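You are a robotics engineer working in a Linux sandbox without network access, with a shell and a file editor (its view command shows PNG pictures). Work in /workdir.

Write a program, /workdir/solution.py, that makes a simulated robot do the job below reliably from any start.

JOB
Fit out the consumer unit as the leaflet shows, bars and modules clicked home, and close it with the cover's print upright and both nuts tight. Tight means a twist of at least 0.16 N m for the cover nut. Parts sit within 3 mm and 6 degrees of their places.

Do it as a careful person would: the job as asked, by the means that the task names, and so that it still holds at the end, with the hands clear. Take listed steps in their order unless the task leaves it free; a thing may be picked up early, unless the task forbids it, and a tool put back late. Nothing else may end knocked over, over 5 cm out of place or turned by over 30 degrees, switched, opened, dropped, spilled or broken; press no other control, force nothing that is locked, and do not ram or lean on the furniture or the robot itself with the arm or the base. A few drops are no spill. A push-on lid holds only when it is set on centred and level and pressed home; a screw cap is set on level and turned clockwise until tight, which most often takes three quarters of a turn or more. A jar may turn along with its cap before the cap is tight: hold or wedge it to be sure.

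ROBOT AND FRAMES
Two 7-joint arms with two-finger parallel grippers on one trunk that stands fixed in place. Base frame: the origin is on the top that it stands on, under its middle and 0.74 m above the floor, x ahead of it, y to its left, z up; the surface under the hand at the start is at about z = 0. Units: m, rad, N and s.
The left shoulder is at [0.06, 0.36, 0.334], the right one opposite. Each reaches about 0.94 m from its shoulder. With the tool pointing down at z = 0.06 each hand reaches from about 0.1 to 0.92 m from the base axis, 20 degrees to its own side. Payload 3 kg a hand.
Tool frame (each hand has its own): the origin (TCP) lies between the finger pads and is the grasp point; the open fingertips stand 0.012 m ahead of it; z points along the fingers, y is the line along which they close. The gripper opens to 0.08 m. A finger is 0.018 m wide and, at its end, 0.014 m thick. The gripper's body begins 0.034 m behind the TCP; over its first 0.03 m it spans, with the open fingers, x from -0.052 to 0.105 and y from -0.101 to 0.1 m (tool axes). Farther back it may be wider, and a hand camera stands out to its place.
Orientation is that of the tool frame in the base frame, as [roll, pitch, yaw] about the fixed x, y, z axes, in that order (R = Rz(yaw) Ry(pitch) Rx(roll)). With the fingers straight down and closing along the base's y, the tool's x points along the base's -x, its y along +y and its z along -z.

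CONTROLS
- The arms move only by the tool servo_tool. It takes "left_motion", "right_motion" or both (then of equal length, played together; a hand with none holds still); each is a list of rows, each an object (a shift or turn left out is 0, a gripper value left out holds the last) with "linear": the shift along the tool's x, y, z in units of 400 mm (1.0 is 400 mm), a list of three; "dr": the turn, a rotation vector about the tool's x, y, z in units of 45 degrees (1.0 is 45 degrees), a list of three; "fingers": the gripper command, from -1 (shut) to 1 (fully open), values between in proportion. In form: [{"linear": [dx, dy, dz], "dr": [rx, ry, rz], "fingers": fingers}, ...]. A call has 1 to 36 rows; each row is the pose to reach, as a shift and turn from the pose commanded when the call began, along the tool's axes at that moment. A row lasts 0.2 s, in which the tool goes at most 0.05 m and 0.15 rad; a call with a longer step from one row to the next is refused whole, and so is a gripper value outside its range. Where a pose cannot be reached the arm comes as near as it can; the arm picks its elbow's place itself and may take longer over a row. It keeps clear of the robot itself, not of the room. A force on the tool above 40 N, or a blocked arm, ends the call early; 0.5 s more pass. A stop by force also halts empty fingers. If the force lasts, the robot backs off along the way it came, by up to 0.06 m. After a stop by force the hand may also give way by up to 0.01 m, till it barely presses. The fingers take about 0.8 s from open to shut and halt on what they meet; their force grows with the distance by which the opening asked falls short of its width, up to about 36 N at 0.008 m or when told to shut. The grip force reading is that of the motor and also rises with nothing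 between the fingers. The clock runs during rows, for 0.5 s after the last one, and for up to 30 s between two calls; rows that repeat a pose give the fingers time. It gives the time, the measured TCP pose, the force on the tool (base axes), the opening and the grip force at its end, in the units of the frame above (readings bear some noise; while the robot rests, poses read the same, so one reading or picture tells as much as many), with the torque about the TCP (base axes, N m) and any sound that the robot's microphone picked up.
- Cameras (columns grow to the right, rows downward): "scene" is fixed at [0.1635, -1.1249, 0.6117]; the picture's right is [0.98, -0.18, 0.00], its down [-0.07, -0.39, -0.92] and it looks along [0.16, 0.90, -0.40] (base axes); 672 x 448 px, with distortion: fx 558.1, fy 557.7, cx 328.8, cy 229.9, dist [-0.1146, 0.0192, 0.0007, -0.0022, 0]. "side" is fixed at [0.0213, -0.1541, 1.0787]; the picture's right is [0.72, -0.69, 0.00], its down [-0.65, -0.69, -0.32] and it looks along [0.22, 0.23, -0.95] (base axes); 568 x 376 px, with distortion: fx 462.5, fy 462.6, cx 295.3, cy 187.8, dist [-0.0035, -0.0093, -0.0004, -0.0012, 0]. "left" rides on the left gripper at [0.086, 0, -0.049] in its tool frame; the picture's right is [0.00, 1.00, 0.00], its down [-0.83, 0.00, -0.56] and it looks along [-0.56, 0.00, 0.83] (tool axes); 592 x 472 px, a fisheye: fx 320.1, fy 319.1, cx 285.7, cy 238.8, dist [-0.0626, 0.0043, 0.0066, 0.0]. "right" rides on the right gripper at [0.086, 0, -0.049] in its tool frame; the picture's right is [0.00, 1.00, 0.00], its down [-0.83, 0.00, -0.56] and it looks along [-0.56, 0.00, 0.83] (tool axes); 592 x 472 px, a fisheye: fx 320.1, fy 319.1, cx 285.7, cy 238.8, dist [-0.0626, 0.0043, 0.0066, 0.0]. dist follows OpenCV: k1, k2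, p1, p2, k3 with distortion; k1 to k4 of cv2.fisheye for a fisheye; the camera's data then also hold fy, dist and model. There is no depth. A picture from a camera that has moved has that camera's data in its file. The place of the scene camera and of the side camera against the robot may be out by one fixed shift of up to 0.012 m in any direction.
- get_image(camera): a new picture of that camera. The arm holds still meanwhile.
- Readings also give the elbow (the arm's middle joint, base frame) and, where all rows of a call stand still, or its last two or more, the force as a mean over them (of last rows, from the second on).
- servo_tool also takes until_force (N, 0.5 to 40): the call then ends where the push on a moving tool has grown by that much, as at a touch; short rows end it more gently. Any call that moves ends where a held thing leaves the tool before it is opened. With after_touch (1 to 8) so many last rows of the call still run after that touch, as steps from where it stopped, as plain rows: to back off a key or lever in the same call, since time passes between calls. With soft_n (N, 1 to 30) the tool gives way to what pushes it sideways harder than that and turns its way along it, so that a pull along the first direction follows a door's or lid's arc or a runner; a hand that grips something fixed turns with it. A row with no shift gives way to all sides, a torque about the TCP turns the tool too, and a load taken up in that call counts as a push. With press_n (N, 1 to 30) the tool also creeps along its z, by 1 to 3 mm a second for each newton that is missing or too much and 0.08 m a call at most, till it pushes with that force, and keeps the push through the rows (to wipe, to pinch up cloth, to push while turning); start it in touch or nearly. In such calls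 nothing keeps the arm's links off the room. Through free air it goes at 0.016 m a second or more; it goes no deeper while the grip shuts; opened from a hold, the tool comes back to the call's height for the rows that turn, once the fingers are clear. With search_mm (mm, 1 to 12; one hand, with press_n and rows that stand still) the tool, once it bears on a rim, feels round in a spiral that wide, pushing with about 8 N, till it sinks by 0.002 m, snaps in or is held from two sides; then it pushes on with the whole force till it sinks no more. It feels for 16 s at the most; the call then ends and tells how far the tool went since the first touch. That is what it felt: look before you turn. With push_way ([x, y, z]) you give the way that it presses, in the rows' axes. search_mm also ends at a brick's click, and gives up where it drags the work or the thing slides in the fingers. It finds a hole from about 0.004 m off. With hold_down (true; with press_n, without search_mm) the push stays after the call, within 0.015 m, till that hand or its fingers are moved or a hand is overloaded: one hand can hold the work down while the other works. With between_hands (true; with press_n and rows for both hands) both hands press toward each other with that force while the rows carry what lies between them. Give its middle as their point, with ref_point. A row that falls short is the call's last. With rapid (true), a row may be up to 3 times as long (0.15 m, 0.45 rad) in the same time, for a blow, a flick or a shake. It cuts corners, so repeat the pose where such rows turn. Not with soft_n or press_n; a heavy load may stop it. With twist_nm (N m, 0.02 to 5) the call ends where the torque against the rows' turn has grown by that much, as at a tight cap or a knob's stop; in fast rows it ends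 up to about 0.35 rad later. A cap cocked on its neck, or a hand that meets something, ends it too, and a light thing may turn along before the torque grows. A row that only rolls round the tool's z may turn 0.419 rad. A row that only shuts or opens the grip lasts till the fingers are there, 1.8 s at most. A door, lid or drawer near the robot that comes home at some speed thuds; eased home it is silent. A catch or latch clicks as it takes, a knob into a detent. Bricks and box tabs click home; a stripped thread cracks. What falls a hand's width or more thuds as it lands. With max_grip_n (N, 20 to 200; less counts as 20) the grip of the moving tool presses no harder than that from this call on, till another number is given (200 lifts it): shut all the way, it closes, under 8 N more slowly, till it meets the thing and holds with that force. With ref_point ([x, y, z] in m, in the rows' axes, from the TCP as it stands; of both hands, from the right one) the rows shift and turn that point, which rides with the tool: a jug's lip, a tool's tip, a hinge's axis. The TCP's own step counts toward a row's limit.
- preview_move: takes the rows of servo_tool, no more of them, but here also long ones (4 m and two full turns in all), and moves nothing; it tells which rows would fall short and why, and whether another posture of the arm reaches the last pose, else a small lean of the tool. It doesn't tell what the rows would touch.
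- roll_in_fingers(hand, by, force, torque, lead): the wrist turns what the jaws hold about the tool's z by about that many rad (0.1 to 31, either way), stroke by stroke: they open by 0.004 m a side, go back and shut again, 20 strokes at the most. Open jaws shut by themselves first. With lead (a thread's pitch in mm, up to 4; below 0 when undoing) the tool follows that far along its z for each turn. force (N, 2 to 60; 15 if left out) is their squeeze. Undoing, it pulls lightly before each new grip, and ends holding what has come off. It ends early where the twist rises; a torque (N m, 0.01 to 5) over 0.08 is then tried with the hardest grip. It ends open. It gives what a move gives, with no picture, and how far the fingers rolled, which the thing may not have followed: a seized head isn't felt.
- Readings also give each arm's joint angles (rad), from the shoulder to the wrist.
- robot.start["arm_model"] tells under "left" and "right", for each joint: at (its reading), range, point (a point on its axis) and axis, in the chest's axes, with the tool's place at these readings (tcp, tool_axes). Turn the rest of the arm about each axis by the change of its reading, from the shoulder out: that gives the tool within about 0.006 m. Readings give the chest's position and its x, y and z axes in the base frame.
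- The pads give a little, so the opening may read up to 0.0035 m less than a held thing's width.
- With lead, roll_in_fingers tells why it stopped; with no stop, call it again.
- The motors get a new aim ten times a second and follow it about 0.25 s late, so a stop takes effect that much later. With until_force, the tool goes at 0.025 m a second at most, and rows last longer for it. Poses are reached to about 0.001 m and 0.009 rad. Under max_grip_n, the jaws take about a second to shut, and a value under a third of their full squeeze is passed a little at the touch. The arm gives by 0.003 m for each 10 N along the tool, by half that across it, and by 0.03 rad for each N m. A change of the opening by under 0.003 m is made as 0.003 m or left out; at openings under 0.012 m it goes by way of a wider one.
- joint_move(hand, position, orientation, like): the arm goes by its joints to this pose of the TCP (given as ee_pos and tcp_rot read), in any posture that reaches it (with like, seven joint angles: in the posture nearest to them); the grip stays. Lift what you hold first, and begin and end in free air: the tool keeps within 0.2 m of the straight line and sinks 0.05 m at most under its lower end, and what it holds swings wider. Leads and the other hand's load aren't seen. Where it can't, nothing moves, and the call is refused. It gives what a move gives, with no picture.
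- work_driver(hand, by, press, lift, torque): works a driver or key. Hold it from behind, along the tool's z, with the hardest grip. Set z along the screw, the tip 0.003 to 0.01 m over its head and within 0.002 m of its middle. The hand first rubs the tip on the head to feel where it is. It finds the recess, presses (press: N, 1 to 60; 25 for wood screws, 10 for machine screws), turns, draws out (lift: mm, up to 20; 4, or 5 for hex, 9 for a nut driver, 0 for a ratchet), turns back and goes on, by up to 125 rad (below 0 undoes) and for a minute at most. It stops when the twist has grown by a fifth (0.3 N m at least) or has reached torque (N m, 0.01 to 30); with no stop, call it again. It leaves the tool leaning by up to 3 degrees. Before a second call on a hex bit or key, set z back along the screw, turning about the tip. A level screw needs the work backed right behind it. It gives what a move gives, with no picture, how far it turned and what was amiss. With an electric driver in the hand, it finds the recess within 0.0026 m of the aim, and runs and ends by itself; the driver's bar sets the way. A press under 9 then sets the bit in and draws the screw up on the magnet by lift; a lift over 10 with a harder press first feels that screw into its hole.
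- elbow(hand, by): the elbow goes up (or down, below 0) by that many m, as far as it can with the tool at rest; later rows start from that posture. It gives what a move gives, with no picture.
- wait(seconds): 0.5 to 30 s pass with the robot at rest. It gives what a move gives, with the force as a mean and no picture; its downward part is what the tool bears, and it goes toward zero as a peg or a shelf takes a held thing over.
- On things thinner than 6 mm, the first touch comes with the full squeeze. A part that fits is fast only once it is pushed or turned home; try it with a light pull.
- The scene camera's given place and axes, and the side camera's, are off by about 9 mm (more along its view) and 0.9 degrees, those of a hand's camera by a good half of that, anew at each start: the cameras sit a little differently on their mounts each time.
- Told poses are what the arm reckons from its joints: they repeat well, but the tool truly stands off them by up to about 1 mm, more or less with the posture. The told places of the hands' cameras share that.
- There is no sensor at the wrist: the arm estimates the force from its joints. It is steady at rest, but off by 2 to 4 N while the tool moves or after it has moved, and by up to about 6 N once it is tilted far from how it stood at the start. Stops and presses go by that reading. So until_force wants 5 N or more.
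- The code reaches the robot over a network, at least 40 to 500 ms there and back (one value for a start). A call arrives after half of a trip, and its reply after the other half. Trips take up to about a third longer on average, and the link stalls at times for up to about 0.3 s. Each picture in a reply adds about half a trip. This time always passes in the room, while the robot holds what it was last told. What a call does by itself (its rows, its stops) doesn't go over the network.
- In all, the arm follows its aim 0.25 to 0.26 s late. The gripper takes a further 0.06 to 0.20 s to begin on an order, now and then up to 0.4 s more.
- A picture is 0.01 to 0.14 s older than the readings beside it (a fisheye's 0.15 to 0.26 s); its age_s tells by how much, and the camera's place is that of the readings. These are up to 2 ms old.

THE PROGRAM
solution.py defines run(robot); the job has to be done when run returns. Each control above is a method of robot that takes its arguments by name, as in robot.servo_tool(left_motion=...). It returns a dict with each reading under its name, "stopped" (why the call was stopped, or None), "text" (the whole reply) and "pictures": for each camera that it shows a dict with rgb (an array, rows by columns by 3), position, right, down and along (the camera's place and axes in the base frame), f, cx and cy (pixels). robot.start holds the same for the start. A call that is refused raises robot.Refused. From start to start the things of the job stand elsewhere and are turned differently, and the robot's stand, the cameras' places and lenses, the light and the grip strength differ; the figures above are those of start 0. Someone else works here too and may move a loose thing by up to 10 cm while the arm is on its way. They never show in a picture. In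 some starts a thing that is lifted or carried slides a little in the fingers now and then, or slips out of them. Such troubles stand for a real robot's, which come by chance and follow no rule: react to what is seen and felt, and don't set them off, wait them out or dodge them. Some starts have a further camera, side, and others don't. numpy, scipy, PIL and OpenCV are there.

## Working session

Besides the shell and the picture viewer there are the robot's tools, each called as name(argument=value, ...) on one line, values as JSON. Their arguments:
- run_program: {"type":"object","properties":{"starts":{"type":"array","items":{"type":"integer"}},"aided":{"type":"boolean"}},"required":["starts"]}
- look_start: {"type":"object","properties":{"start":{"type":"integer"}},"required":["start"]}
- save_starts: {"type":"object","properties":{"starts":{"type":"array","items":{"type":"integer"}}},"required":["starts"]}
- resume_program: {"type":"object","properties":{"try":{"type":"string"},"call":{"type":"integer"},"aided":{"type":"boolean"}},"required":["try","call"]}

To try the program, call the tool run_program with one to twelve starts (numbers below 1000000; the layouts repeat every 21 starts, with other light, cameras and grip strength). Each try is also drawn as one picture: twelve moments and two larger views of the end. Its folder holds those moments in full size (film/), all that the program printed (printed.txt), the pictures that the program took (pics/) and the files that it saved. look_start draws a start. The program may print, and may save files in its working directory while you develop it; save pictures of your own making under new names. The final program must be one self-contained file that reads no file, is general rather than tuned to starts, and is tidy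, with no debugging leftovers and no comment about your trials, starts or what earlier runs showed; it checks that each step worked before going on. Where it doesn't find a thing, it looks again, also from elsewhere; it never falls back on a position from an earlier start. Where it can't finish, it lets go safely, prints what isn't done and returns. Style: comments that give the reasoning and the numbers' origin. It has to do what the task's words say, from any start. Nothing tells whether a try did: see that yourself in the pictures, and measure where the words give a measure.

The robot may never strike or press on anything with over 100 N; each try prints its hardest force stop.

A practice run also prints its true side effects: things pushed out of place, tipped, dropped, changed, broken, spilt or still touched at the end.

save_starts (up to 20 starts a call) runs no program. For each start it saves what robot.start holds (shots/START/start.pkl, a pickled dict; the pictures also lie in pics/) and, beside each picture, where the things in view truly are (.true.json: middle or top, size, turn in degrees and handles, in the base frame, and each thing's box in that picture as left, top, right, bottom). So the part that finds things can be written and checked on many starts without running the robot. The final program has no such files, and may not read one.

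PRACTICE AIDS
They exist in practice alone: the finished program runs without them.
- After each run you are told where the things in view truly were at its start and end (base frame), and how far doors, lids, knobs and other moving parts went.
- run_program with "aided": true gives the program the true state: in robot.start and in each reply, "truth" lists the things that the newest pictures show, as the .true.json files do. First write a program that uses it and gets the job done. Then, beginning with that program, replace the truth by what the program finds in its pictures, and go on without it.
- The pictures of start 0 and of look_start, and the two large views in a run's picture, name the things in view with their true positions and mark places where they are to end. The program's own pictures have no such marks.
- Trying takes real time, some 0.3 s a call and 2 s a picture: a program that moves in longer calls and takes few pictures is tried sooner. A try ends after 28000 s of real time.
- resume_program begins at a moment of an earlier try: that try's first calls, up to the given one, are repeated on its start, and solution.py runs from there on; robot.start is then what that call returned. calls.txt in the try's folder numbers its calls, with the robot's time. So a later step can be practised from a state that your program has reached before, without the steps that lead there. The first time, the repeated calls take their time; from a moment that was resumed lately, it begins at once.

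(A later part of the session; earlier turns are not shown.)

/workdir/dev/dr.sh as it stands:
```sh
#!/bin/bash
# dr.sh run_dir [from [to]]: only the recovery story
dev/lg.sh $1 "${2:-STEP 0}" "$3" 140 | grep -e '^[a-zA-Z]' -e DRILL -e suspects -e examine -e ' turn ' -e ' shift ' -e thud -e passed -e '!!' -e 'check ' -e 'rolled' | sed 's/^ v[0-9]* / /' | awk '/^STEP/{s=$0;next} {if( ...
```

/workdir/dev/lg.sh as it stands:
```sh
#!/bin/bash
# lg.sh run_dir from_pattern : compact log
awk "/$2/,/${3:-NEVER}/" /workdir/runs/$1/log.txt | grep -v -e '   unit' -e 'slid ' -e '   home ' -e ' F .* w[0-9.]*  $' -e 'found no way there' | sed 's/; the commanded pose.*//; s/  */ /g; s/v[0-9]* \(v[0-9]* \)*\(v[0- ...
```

```bash
cd /workdir && awk '/STEP 0/,/STEP 1/' runs/045_start15/log.txt | sed 's/  */ /g' | cut -c1-130 | sed -n 6,22p; echo; awk '/STEP 3/,/STEP 4/' runs/045_start15/log.txt | sed 's/  */ /g' | cut -c1-130 | grep -v -e 'servo.*touch' -e 'slid' | sed -n 12,50p;  dev/dr.sh 045_start15 'STEP 8' | grep -v -e rolled -e thud -e 'has slipped out' -e 'check nut' -e suspects | awk '!/examine/ || $3>0.8' | head -60
```

```text
 v24 v25 v26 suspects 0.10 [0.36 0.05 0.04] 0.40 [0.23 0.21 0.01] 
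 v27 !! joint_move was refused: it found no way there; nothing moved
 !! joint_move was refused: it found no way there; nothing moved
 !! joint_move was refused: it found no way there; nothing moved
 !! joint_move was refused: it found no way there; nothing moved
 !! joint_move was refused: it found no way there; nothing moved
 v28 v29 v30 examine neutral 1.68 0.87 [0.238 0.209 0.007] [ 0. -1. 0.01] 
 turn neutral left cost 136 w 0.022 [224.7 179.1 19.1] yaw 67.1 tilt 30.0 -> [160.4 181. 76. ] yaw 29.9 tilt 60.0 
 v31 sight neutral 0.96 0.0 -0.0 0.0 -0 -1 -0
 [235] servo l 225.0 179.1 27.1 F -2 0 2 w35.9 touch
neutral: the fingers did not close on the neutral as they should
 v32 v33 v34 suspects 0.10 [0.36 0.05 0.04] 0.40 [0.23 0.21 0.01] 
 v35 !! joint_move was refused: it found no way there; nothing moved
 !! joint_move was refused: it found no way there; nothing moved
 !! joint_move was refused: it found no way there; nothing moved
 !! joint_move was refused: it found no way there; nothing moved
 !! joint_move was refused: it found no way there; nothing moved

 v214 sight inlet 0.98 0.0 -1.2 -0.0 -0 -0 -7
 choice right cost 16 q [ 1.1 0. 0.1 2.6 -0. 0.5 -0.4] [200. -25. 23.1] yaw -90.1 tilt 0.0 
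 v215 sight inlet 0.75 -0.7 1.6 -0.0 0 0 10
 v216 held inlet 1.00 -0.1 0.1 -0.1 -0 -0 0
 unit 0.95 0.1 0.2 -0.1 -1 -0 -1
 v217 held inlet 0.96 0.1 -0.0 0.1 -0 0 0
 unit 1.00 0.2 -0.1 0.5 -2 -1 -0
 touch 0 0 0.0 -0.6 23.9 2 -3 0
 touch 0 0.8 0.2 -0.8 23.6 -7 -1 1
 touch 0 -0.8 0.1 1.3 23.6 5 6 0
 touch 1.2 0 -1.8 0.1 23.8 2 -3 0
 touch -1.2 0 1.4 0.1 23.6 -7 -1 0
 touch 1.2 1.2 -0.8 -1.3 23.6 5 4 0
 touch -1.2 -1.2 0.6 0.8 23.7 2 -3 1
 touch 1.2 -1.2 -1.3 0.9 23.5 -7 -1 -8
 touch -1.2 1.2 1.4 -0.6 24.0 6 4 0
inlet: the inlet does not go in
 v218 held inlet 1.00 0.1 0.0 0.1 -0 0 -0
 unit 0.96 0.1 0.0 0.1 -1 0 -1
 v219 held inlet 0.98 0.1 0.1 0.1 -0 0 0
 unit 1.00 0.3 -0.5 0.7 -2 -1 0
 touch 0 0 0.4 -0.9 23.0 2 -4 0
 touch 0 0.8 -0.4 -0.7 23.2 -3 6 -1
 touch 0 -0.8 0.4 0.8 23.0 2 -4 0
 touch 1.2 0 -1.7 0.3 22.9 -7 -1 0
 touch -1.2 0 1.8 0.0 23.0 2 -5 -1
 touch 1.2 1.2 -1.9 -1.3 23.1 6 4 -1
 touch -1.2 -1.2 1.4 1.1 22.9 -7 -1 -1
 touch 1.2 -1.2 -1.4 2.1 23.1 5 4 -1
 touch -1.2 1.2 1.5 -1.6 23.1 2 -5 0
inlet: the inlet does not go in
 choice left cost 10 q [ 1.1 -0.2 -0. 2.9 -0. 0.4 -0.4] [200. 50. 23.1] yaw 89.9 tilt 0.0 
 v220 sight inlet 0.94 0.7 -1.4 0.0 -0 -0 -0
 v221 held inlet 0.85 0.0 0.1 0.0 -0 0 0
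 unit 0.96 -1.1 0.8 0.0 0 1 -2
 v222 held inlet 1.00 -0.0 0.0 -0.0 0 -0 -0
 unit 0.98 -0.8 0.8 0.7 -1 2 -1
 touch 0 0 0.2 -0.3 23.1 -3 -2 -2
 touch 0 0.8 -0.2 -0.4 22.8 -3 -2 -2
STEP 8 blue
 shift blue right cost 76 [ 216.7 -336.9 58.3] yaw -164.7 tilt 45.0 [ 275. -175. 0.] yaw -90.1 tilt 0.0 
STEP 12 orange
 DRILL drop orange [359.4 -26.7 202.4] yaw -89.9 tilt 0.1
 examine orange 1.21 0.79 [ 0.376 -0.051 0.057] [-0.54 -0.17 0.83] 
 turn orange right cost 22 w 0.045 [381.5 -59.9 82.7] yaw 92.0 tilt 34.1 -> [ 372. -194.8 62. ] yaw 119.9 tilt 0.0 
 examine orange 1.56 0.84 [ 0.374 -0.199 0.035] [ 0.01 -0. 1. ] 
STEP 15 comb
 DRILL drop comb [324. 86.6 164. ] yaw -90.1 tilt 9.0
 examine comb 1.08 0.88 [0.33 0.056 0.071] [-0.01 0.33 0.95] 
comb: no hand can get at the comb
comb: no hand can get at the comb
comb: no hand can get at the comb
comb: no hand can get at the comb
STEP 16 cover
 DRILL drop cover [451.5 362.9 187.9] yaw 80.7 tilt 0.3
 examine cover 2.14 0.98 [0.397 0.373 0.028] [-0. 0. 1.] 
STEP 17 nut
 DRILL drop nut [359.4 -84.4 165. ] yaw -150.1 tilt 0.3
 examine nut 1.07 0.66 [ 0.36 -0.083 0.097] [0.01 0.04 1. ] 
 turn nut left cost 12 w 0.020 [359.4 -83. 102.5] yaw 83.7 tilt 2.2 -> [ 350. -225. 15.1] yaw 89.9 tilt 0.0 
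STEP 18 nut
 DRILL drop nut [ 571.6 -322.1 127.3] yaw -161.0 tilt 0.1
 examine nut 1.17 0.70 [ 0.517 -0.255 0.006] [-0.12 0.2 0.97] 
 turn nut right cost 21 w 0.020 [ 526.7 -250.8 15.9] yaw 19.6 tilt 13.8 -> [ 480.2 -347. 21.1] yaw 29.9 tilt 0.0 
 [4236] servo r 475.1 -348.0 24.5 F -2 0 4 w9.6 the force on the tool passed its limit at 40 N (the readings are from 
nut: the fingers did not close on the nut as they should
 examine nut 1.19 0.71 [ 0.477 -0.348 0.004] [-0.01 -0.03 1. ] 
nut: the right hand did not get where it was sent
 examine nut 0.96 0.55 [0.36 0.183 0.091] [ 0.2 -0.07 -0.98] 
 examine nut 0.92 0.66 [0.361 0.184 0.091] [0.21 0.97 0.15] 
 examine nut 0.96 0.66 [0.359 0.182 0.09 ] [ 0.43 0.9 -0.06] 
 examine nut 0.89 0.66 [0.36 0.184 0.09 ] [-0.31 -0.95 0.07] 
 examine nut 1.02 0.58 [0.36 0.183 0.092] [-0.08 0.21 -0.97] 
 turn nut left cost 125 w 0.011 [364.3 183.9 111.7] yaw -175.4 tilt 62.1 -> [384.4 316. 19. ] yaw -150.1 tilt 15.0 
 examine nut 0.96 0.56 [0.36 0.183 0.092] [-0.1 0.2 -0.97] 
 examine nut 0.96 0.59 [0.362 0.185 0.088] [-0.56 0.22 0.8 ] 
 examine nut 1.00 0.56 [0.36 0.183 0.093] [-0.04 0.08 -1. ] 
 examine nut 0.91 0.64 [0.36 0.184 0.089] [-0.6 -0.78 0.18] 
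 examine nut 0.93 0.54 [0.36 0.183 0.092] [-0.01 0.24 -0.97] 
 examine nut 0.92 0.54 [0.36 0.184 0.092] [-0. 0.03 -1. ] 
nut: no loose nut is to be seen
```

```bash
cd /workdir; wc -l src/*; ls runs | tail -5; cat dev/final.py; cat dev/mk.sh; cat dev/m2.py
```

```text
     7 src/_head.txt
    86 src/a_base.py
   138 src/b_kin.py
   189 src/c_model.py
   166 src/d_vision.py
    74 src/e_find.py
   173 src/e_search.py
   183 src/f_arm.py
   111 src/g_cell.py
   293 src/h_survey.py
   206 src/i_grasp.py
    88 src/i_turn.py
   292 src/j_handle.py
   161 src/k_seat.py
   117 src/l_close.py
    75 src/y_run.py
  2359 total
043_start11
044_start12
044_start13
045_start15
045_start16
"""Builds the final solution.py: the sources without the development's debug lines."""
import glob, re, ast, subprocess
head = open('/workdir/src/_head.txt').read()
text = head + ''.join(open(f).read() for f in sorted(glob.glob('/workdir/src/[a-y]_*.py')))
text = ''.join(l for l in text.splitlines(True) if not re.match(r'\s*debug\(', l))
assert 'debug' not in text and '_fmt' not in text
ast.parse(text)
open('/workdir/solution.py', 'w').write(text)
print(len(text.splitlines()), 'lines; longest', max(map(len, text.splitlines())))
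#!/bin/bash
# mk.sh main.py [checkpoint.pkl]
cd /workdir; cat src/[a-y]_*.py dev/hook.py "$1" > solution.py
if [ -n "$2" ]; then python3 -c "
import sys,base64,zlib,pickle
b=open('$2','rb').read(); print('resume at call',pickle.loads(b)['n'],file=sys.stderr); print('STATE =',repr(base64.b64encode(zlib.compress(b)).decode()))" >> solution.py; fi
python3 -m py_compile solution.py
FIRST, LAST = 0, 99
def run(robot):
    global VERBOSE
    cell = begin(robot)
    try:
        if not STATE:
            survey(cell); checkpoint(cell, 'survey')
        elif not any(t.kind == 'holder' for t in cell.things):
            cell.things += [Thing('holder', t.T) for t in cell.things if t.kind == 'comb']
        VERBOSE = True
        for i, step in list(enumerate(STEPS))[sum(t.seated and t.kind != 'holder' for t in cell.things):LAST]:
            print('STEP', i, step[0])
            do_step(cell, i)
            checkpoint(cell, i)
        _print('done')
    except Trouble as t:
        _print('gave up', t)
    clear_hands(cell)
```

```bash
cd /workdir; cat src/_head.txt src/a_base.py src/c_model.py
```

```text
"""Fits out a consumer unit and closes it, with two arms and their hand cameras.

The hand cameras are first calibrated on the unit itself. All parts are then found by matching box models to the
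pictures. Each part is measured again before it is taken and while it is held, and goes home by feel; a click, a
depth, a twist or a new picture confirms every step. What slips or has been moved is looked for, stood up and
taken again.
"""
import collections
import contextlib
import functools
import itertools

import cv2
import numpy as np
from scipy.ndimage import gaussian_filter1d
from scipy.optimize import least_squares
from scipy.spatial.transform import Rotation

MM = 0.001
DEG = np.pi / 180
UP = np.array([0.0, 0.0, 1.0])


class Trouble(Exception):
    """A step did not work; the caller may try it again another way."""


class NoWay(Trouble):
    """An arm cannot get to a posture; nothing has been touched."""


# ---------------------------------------------------------------- poses (4 x 4 matrices)

def turn(axis, angle):
    """Rotation matrices about x, y or z (0, 1, 2) for any array of angles."""
    angle = np.asarray(angle, float)
    i, j = (axis + 1) % 3, (axis + 2) % 3
    R = np.zeros(angle.shape + (3, 3))
    R[..., axis, axis] = 1
    R[..., i, i] = R[..., j, j] = np.cos(angle)
    R[..., j, i] = np.sin(angle)
    R[..., i, j] = -R[..., j, i]
    return R


def pose(p=(0, 0, 0), R=None):
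    T = np.eye(4)
    T[:3, 3] = p
    if R is not None:
        T[:3, :3] = R
    return T


def flat(x, y, yaw, z=0.0):
    return pose((x, y, z), turn(2, yaw))


def twist(v):
    """The pose for a shift v[:3] and a rotation vector v[3:]."""
    return pose(v[:3], cv2.Rodrigues(np.array(v[3:6], float))[0])


def untwist(T):
    return np.r_[T[:3, 3], Rotation.from_matrix(T[:3, :3]).as_rotvec()]


def inv(T):
    return pose(-T[:3, :3].T @ T[:3, 3], T[:3, :3].T)


def apply(T, points):
    return np.asarray(points) @ T[:3, :3].T + T[:3, 3]


def moved(T, shift):
    return pose(T[:3, 3] + shift, T[:3, :3])


def raised(T, dz):
    return moved(T, UP * dz)


def yaw_of(T):
    return np.arctan2(T[1, 0], T[0, 0])


def wrap(angle, period=2 * np.pi):
    return (angle + period / 2) % period - period / 2


def downward(yaw, lean=0.0):
    """Tool pointing down with its camera toward `yaw`; a positive lean lifts the camera's side."""
    return turn(2, yaw) @ turn(1, -lean) @ np.diag([1.0, -1.0, -1.0])


# ---------------------------------------------------------------- the things of the job

# Colours of upward faces after white balance, with the floor of the case as 1.
PAINT = {'case': (1, 1, 1), 'light': (1.28, 1.28, 1.28), 'white': (1.45, 1.45, 1.45), 'dark': (0.44, 0.44, 0.44),
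         'black': (0.36, 0.35, 0.35), 'hole': (0.25, 0.24, 0.23), 'slate': (0.92, 0.93, 0.96),
         'red': (1.1, 0.38, 0.35), 'yellow': (1.33, 1.07, 0.27), 'purple': (0.65, 0.46, 0.9), 'blue': (0.35, 0.6, 1.2),
         'green': (0.35, 0.87, 0.47), 'orange': (1.42, 0.73, 0.39), 'navy': (0.27, 0.33, 0.62), 'moss': (0.28, 0.56, 0.26),
         'brass': (1.25, 1.0, 0.5), 'copper': (1.1, 0.5, 0.18), 'nut': (1.1, 0.78, 0.25),
         'knurl': (1.35, 0.87, 0.22), 'bore': (0.22, 0.14, 0.04), 'wood': (1.0, 0.84, 0.57), 'board': (1.0, 0.93, 0.78), 'hidden': (0, 0, 0)}
PAINTS = list(PAINT)
COLOURS = np.array([PAINT[name] for name in PAINTS], np.float32)
SIDE_SHADE = np.array([0.63, 0.61, 0.56])  # upright faces get less light, partly off the wood

# All measures are in mm, taken from calibrated hand-camera pictures. In a thing's own frame x runs to the
# right and y away from the viewer as the leaflet shows it, and z = 0 is its underside.
PITCH = 18.0
RAIL_SEAT, POCKET_SEAT, NOTCH_SEAT = 22.0, 25.0, 21.0
SHOULDER, NOSE, LEVER = 44.5, 66.0, 73.0
STUD_X, POST_TOP, STUD_TOP = 134.0, 78.0, 92.0
POCKET_X, POCKET_Y, NOTCH_X, WALL_Y, SLOT_Y = 60.0, 62.0, 60.0, -88.5, -36.5
WALL_TOP, COVER_TOP, NUT_TOP, TOOTH = 45.0, 37.6, 18.0, 10.0
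# The leaflet's row, from the end stop to the right; the strip in the case repeats it.
ROW = [('red', -99), ('yellow', -63), ('purple', -36), ('blue', -18), ('blue', 0), ('black', 18), ('green', 36),
       ('green', 54), ('orange', 72), ('blank', 90), ('blank', 108)]


def block(paint, x, y, half_x, half_y, z0, z1, round_=False, edges=True):
    return x - half_x, y - half_y, z0, x + half_x, y + half_y, z1, PAINTS.index(paint), round_, edges


def patch(paint, x, y, half_x, half_y, z, round_=False, edges=True):
    return block(paint, x, y, half_x, half_y, z - 0.1, z, round_, edges)


class Shape:
    """Upright boxes and cylinders with their paint: enough to predict a picture and to keep clear of the thing."""

    def __init__(self, blocks):
        self.rows = rows = np.array(blocks, float)
        self.low, self.high = rows[:, :3] * MM, rows[:, 3:6] * MM
        self.paint, self.round, self.edged = rows[:, 6].astype(int), rows[:, 7] > 0, rows[:, 8] > 0
        self.middle, self.half = (self.low + self.high) / 2, (self.high - self.low) / 2
        self.bulky = self.half[:, 2] > 0.5 * MM
        self.radius = np.linalg.norm(np.abs(self.middle) + self.half, axis=1).max()
        self.least, self.most = self.low.min(axis=0), self.high.max(axis=0)
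        self.centre, self.size = (self.least + self.most) / 2, self.most - self.least

    def shifted(self, by):
        return self.rows + np.r_[by / MM, by / MM, 0, 0, 0]

    def solids(self, T):
        return [(T @ pose(m), h) for m, h in zip(self.middle[self.bulky], self.half[self.bulky])]

    def bounds(self, T):
        return T @ pose(self.centre), self.size / 2

    def resting(self, R):
        """The pose in which the shape, turned by R, lies on the table with its middle over the origin."""
        return pose(UP * (np.abs(R[2]) @ self.size / 2), R) @ pose(-self.centre)

    def wire(self, T):
        """Points along the edges of the box around the whole shape, as balls without size."""
        ticks = np.array(list(itertools.product(np.linspace(0, 1, 7), repeat=3)))
        ticks = ticks[(ticks % 1 == 0).sum(axis=1) >= 2]
        points = self.least + self.size * ticks
        return np.c_[apply(T, points), np.zeros(len(points))]

    def cast(self, origin, rays):
        """Distance, paint and surface normal where rays (in the shape's frame) first meet it."""
        origin = np.broadcast_to(origin, rays.shape)
        rays = np.where(np.abs(rays) < 1e-9, 1e-9, rays)
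        a, b = (self.low - origin[:, None]) / rays[:, None], (self.high - origin[:, None]) / rays[:, None]
        enter, leave = np.minimum(a, b), np.maximum(a, b)
        if self.round.any():
            off, way = origin[:, None, :2] - self.middle[self.round, :2], rays[:, None, :2]
            square = (way ** 2).sum(-1)
            mid = -(off * way).sum(-1) / square
            spare = (self.half[self.round, 0] ** 2 - ((off + mid[..., None] * way) ** 2).sum(-1)) / square
            span = np.sign(spare) * np.sqrt(np.abs(spare))
            enter[:, self.round, :2], leave[:, self.round, :2] = (mid - span)[..., None], (mid + span)[..., None]
        near = enter.max(axis=2)
        near[(near > leave.min(axis=2)) | (near < 0)] = np.inf
        every, first = np.arange(len(rays)), near.argmin(axis=1)
        face = np.eye(3)[enter[every, first].argmax(axis=1)]
        return near[every, first], self.paint[first], -face * np.sign(rays)

    def outline(self, eye, step):
        """Points along the edges and their directions; a cylinder's flanks are where `eye` sees them."""
        points, ways = [], []
        for m, h, is_round, bulky in zip(*(a[self.edged] for a in (self.middle, self.half, self.round, self.bulky))):
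            lines = []
            if is_round:
                angles = np.linspace(0, 2 * np.pi, max(8, int(2 * np.pi * h[0] / step)), endpoint=False)
                radial = np.c_[np.cos(angles), np.sin(angles), 0 * angles]
                for level in (1, -1)[:1 + bulky]:
                    points.append(m + radial * h[0] + level * UP * h[2])
                    ways.append(np.cross(UP, radial))
                across = np.cross(UP, eye - m)
                lines = [(m + s * h[0] * across / np.linalg.norm(across), 2) for s in (-1, 1) if bulky]
            else:
                for signs in itertools.product((-1, 0, 1), repeat=3):
                    if signs.count(0) == 1 and (bulky or signs[2] == 1):
                        lines.append((m + h * signs, signs.index(0)))
            for centre, axis in lines:
                count = int(np.clip(2 * h[axis] / step, 1, 30))
                way = np.tile(np.eye(3)[axis], (count, 1))
                points.append(centre + way * ((np.arange(count) + 1) / (count + 1) * 2 - 1)[:, None] * h[axis])
                ways.append(way)
        return np.concatenate(points), np.concatenate(ways)


def module_shape(colour):
    poles = (-PITCH / 2, PITCH / 2) if colour in ('red', 'yellow') else (0,)
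    half = len(poles) * PITCH / 2 - 0.2
    blocks = [block('light', 0, 0, half, 41, 6, SHOULDER), block('light', 0, 0, half, 22.5, SHOULDER, NOSE)]
    blocks += [block('light', 0, y, half, 11.5, 0, 6, edges=False) for y in (-29.5, 29.5)]
    blocks += [patch('hole', x, SLOT_Y, 4.25, 1.75, SHOULDER + 0.15) for x in poles]
    if colour == 'blank':
        return Shape(blocks)
    blocks += [patch('dark', x, y, 3.75, 3.75, SHOULDER + 0.4, True) for x in poles for y in (32, -28.5)]
    blocks.append(patch(colour, 0, 13.5, half - 0.75, 7.5, NOSE + 0.9))
    if colour == 'orange':
        return Shape(blocks + [block(colour, 0, -8, 6, 6, NOSE, 70, True)])
    return Shape(blocks + [patch('dark', 0, -7, half - 2.5, 9, NOSE + 0.9),
                           block(colour, 0, -11.75, half - 2.8, 3.25, NOSE, LEVER, edges=False)])


def unit_shape():
    blocks = [block('board', 0, 0, 157, 102, 0, 12, edges=False), block('case', 0, 0, 142, 87, 12, 15, edges=False),
              block('case', 0, -WALL_Y, 145, 1.5, 12, 45), block('case', 0, WALL_Y, 47, 1.5, 12, 45),
              block('case', 2, 0, 120, 12.5, 15, 20.5, edges=False), block('black', -119.5, 0, 2, 21, 15, 49, edges=False),
              patch('white', 0, -55, 117.5, 8, 15.2, edges=False)]
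    for s, colour in ((-1, 'blue'), (1, 'green')):
        blocks += [block('case', s * 143.5, 0, 1.5, 87, 12, 45), block('case', s * 109, WALL_Y, 36, 1.5, 12, 45),
                   block('case', s * NOTCH_X, WALL_Y, 13, 1.5, 12, NOTCH_SEAT, edges=False),
                   block('case', 2, s * 15, 120, 2.5, 15, 27.5, edges=False),
                   block('light', s * STUD_X, 0, 6, 6, 15, POST_TOP, True, False),
                   block('light', s * STUD_X, 0, 2.5, 2.5, POST_TOP, STUD_TOP, True, False),
                   block('case', s * POCKET_X, POCKET_Y, 44, 8, 15, POCKET_SEAT, edges=False),
                   patch(colour, s * POCKET_X, POCKET_Y, 41, 6, POCKET_SEAT + 0.1)]
        for r in (-1, 1):
            blocks += [block('case', s * POCKET_X, POCKET_Y + r * 9.25, 46.5, 1.25, 15, 28, edges=False),
                       block('case', s * POCKET_X + r * 45.25, POCKET_Y, 1.25, 8, 15, 28, edges=False)]
    blocks += [patch('dark', x, 0, 8, 2.5, 20.6) for x in range(-100, 101, 40)]
    blocks += [patch('slate' if colour == 'blank' else colour, x, -55, 17 if x < -50 else 8, 7, 15.3) for colour, x in ROW]
    return Shape(blocks)


def bar_shape(colour, shaded):
    """The ledge beside the brass lies in its shade."""
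    return Shape([block(colour, 0, 0, 43, 7, 0, 14), patch(shaded, 0, 0, 43, 7, 14.05, edges=False), block('brass', 0, 0, 40, 4, 14, 22)])


def cover_shape():
    blocks = [patch('yellow', -100, -68, 7, 7, COVER_TOP + 0.2, True, False)]
    for s in (-1, 1):
        blocks += [block('white', 0, s * 56.8, 145.5, 33.6, COVER_TOP - 3, COVER_TOP),
                   block('white', s * 131.85, 0, 13.65, 23.2, COVER_TOP - 3, COVER_TOP),
                   block('white', 0, s * 88.9, 145.5, 1.5, 0, COVER_TOP - 3, edges=False),
                   block('white', s * 144, 0, 1.5, 87, 0, COVER_TOP - 3, edges=False),
                   block('light', 0, s * 60, 26, 6, COVER_TOP, 56),
                   patch('hole', s * STUD_X, 0, 3.5, 3.5, COVER_TOP + 0.1, True)]
    return Shape(blocks)


MODULES, BARS = list(dict(ROW)), ['neutral', 'earth']
SHAPES = {colour: module_shape(colour) for colour in MODULES}
SHAPES.update(
    unit=unit_shape(), cover=cover_shape(), neutral=bar_shape('blue', 'navy'), earth=bar_shape('green', 'moss'),
    inlet=Shape([block('black', 0, y, 15.2, 2.3, 0.9, 24) for y in (-4.5, 4.5)] + [block('black', 0, 0, 12, 2.2, 0.9, 24)]),
    comb=Shape([block('slate', 0, 0, 62, 4, 10, 21)] + [block('copper', x, 0, 3.2, 0.9, 0, 10) for x in range(-54, 55, 18)]),
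    holder=Shape([block('wood', 0, y, 57, 8, -5, TOOTH, edges=False) for y in (-10, 10)]),
    nut=Shape([block('knurl', 0, 0, 10, 10, 6, NUT_TOP, True), block('knurl', 0, 0, 5.3, 5.3, 0, 6, True),
               patch('nut', 0, 0, 9.9, 9.9, NUT_TOP + 0.05, True, False), patch('bore', 0, 0, 2.8, 2.8, NUT_TOP + 0.1, True),
               patch('bore', 0, 0, 2.8, 2.8, 0, True)]))
# The leaflet's board, with z along it from its foot; it leans back by 30 degrees on a light stand 140 mm deep.
LEAFLET, LEANING = Shape([block('white', 1, 0, 1, 210, 7, 307)]), pose(R=turn(1, 30 * DEG))
TABLE_END = 600  # to either side of the unit
TABLE = Shape([block('wood', 400, 0, 450, 750, -40, 0, edges=False)])


def hand_shape(opening):
    """What the hand hides from its own camera, with a little to spare."""
    y = opening / MM / 2
    return Shape([block('hidden', 0, 0, 22, 104, -100, -32)]
                 + [block('hidden', 0, s * (y + 7.5), 10.5, 8.3, -12, 13.5) for s in (-1, 1)]
                 + [block('hidden', 0, s * (y + 15), 12, 14, -36, -7) for s in (-1, 1)])
```

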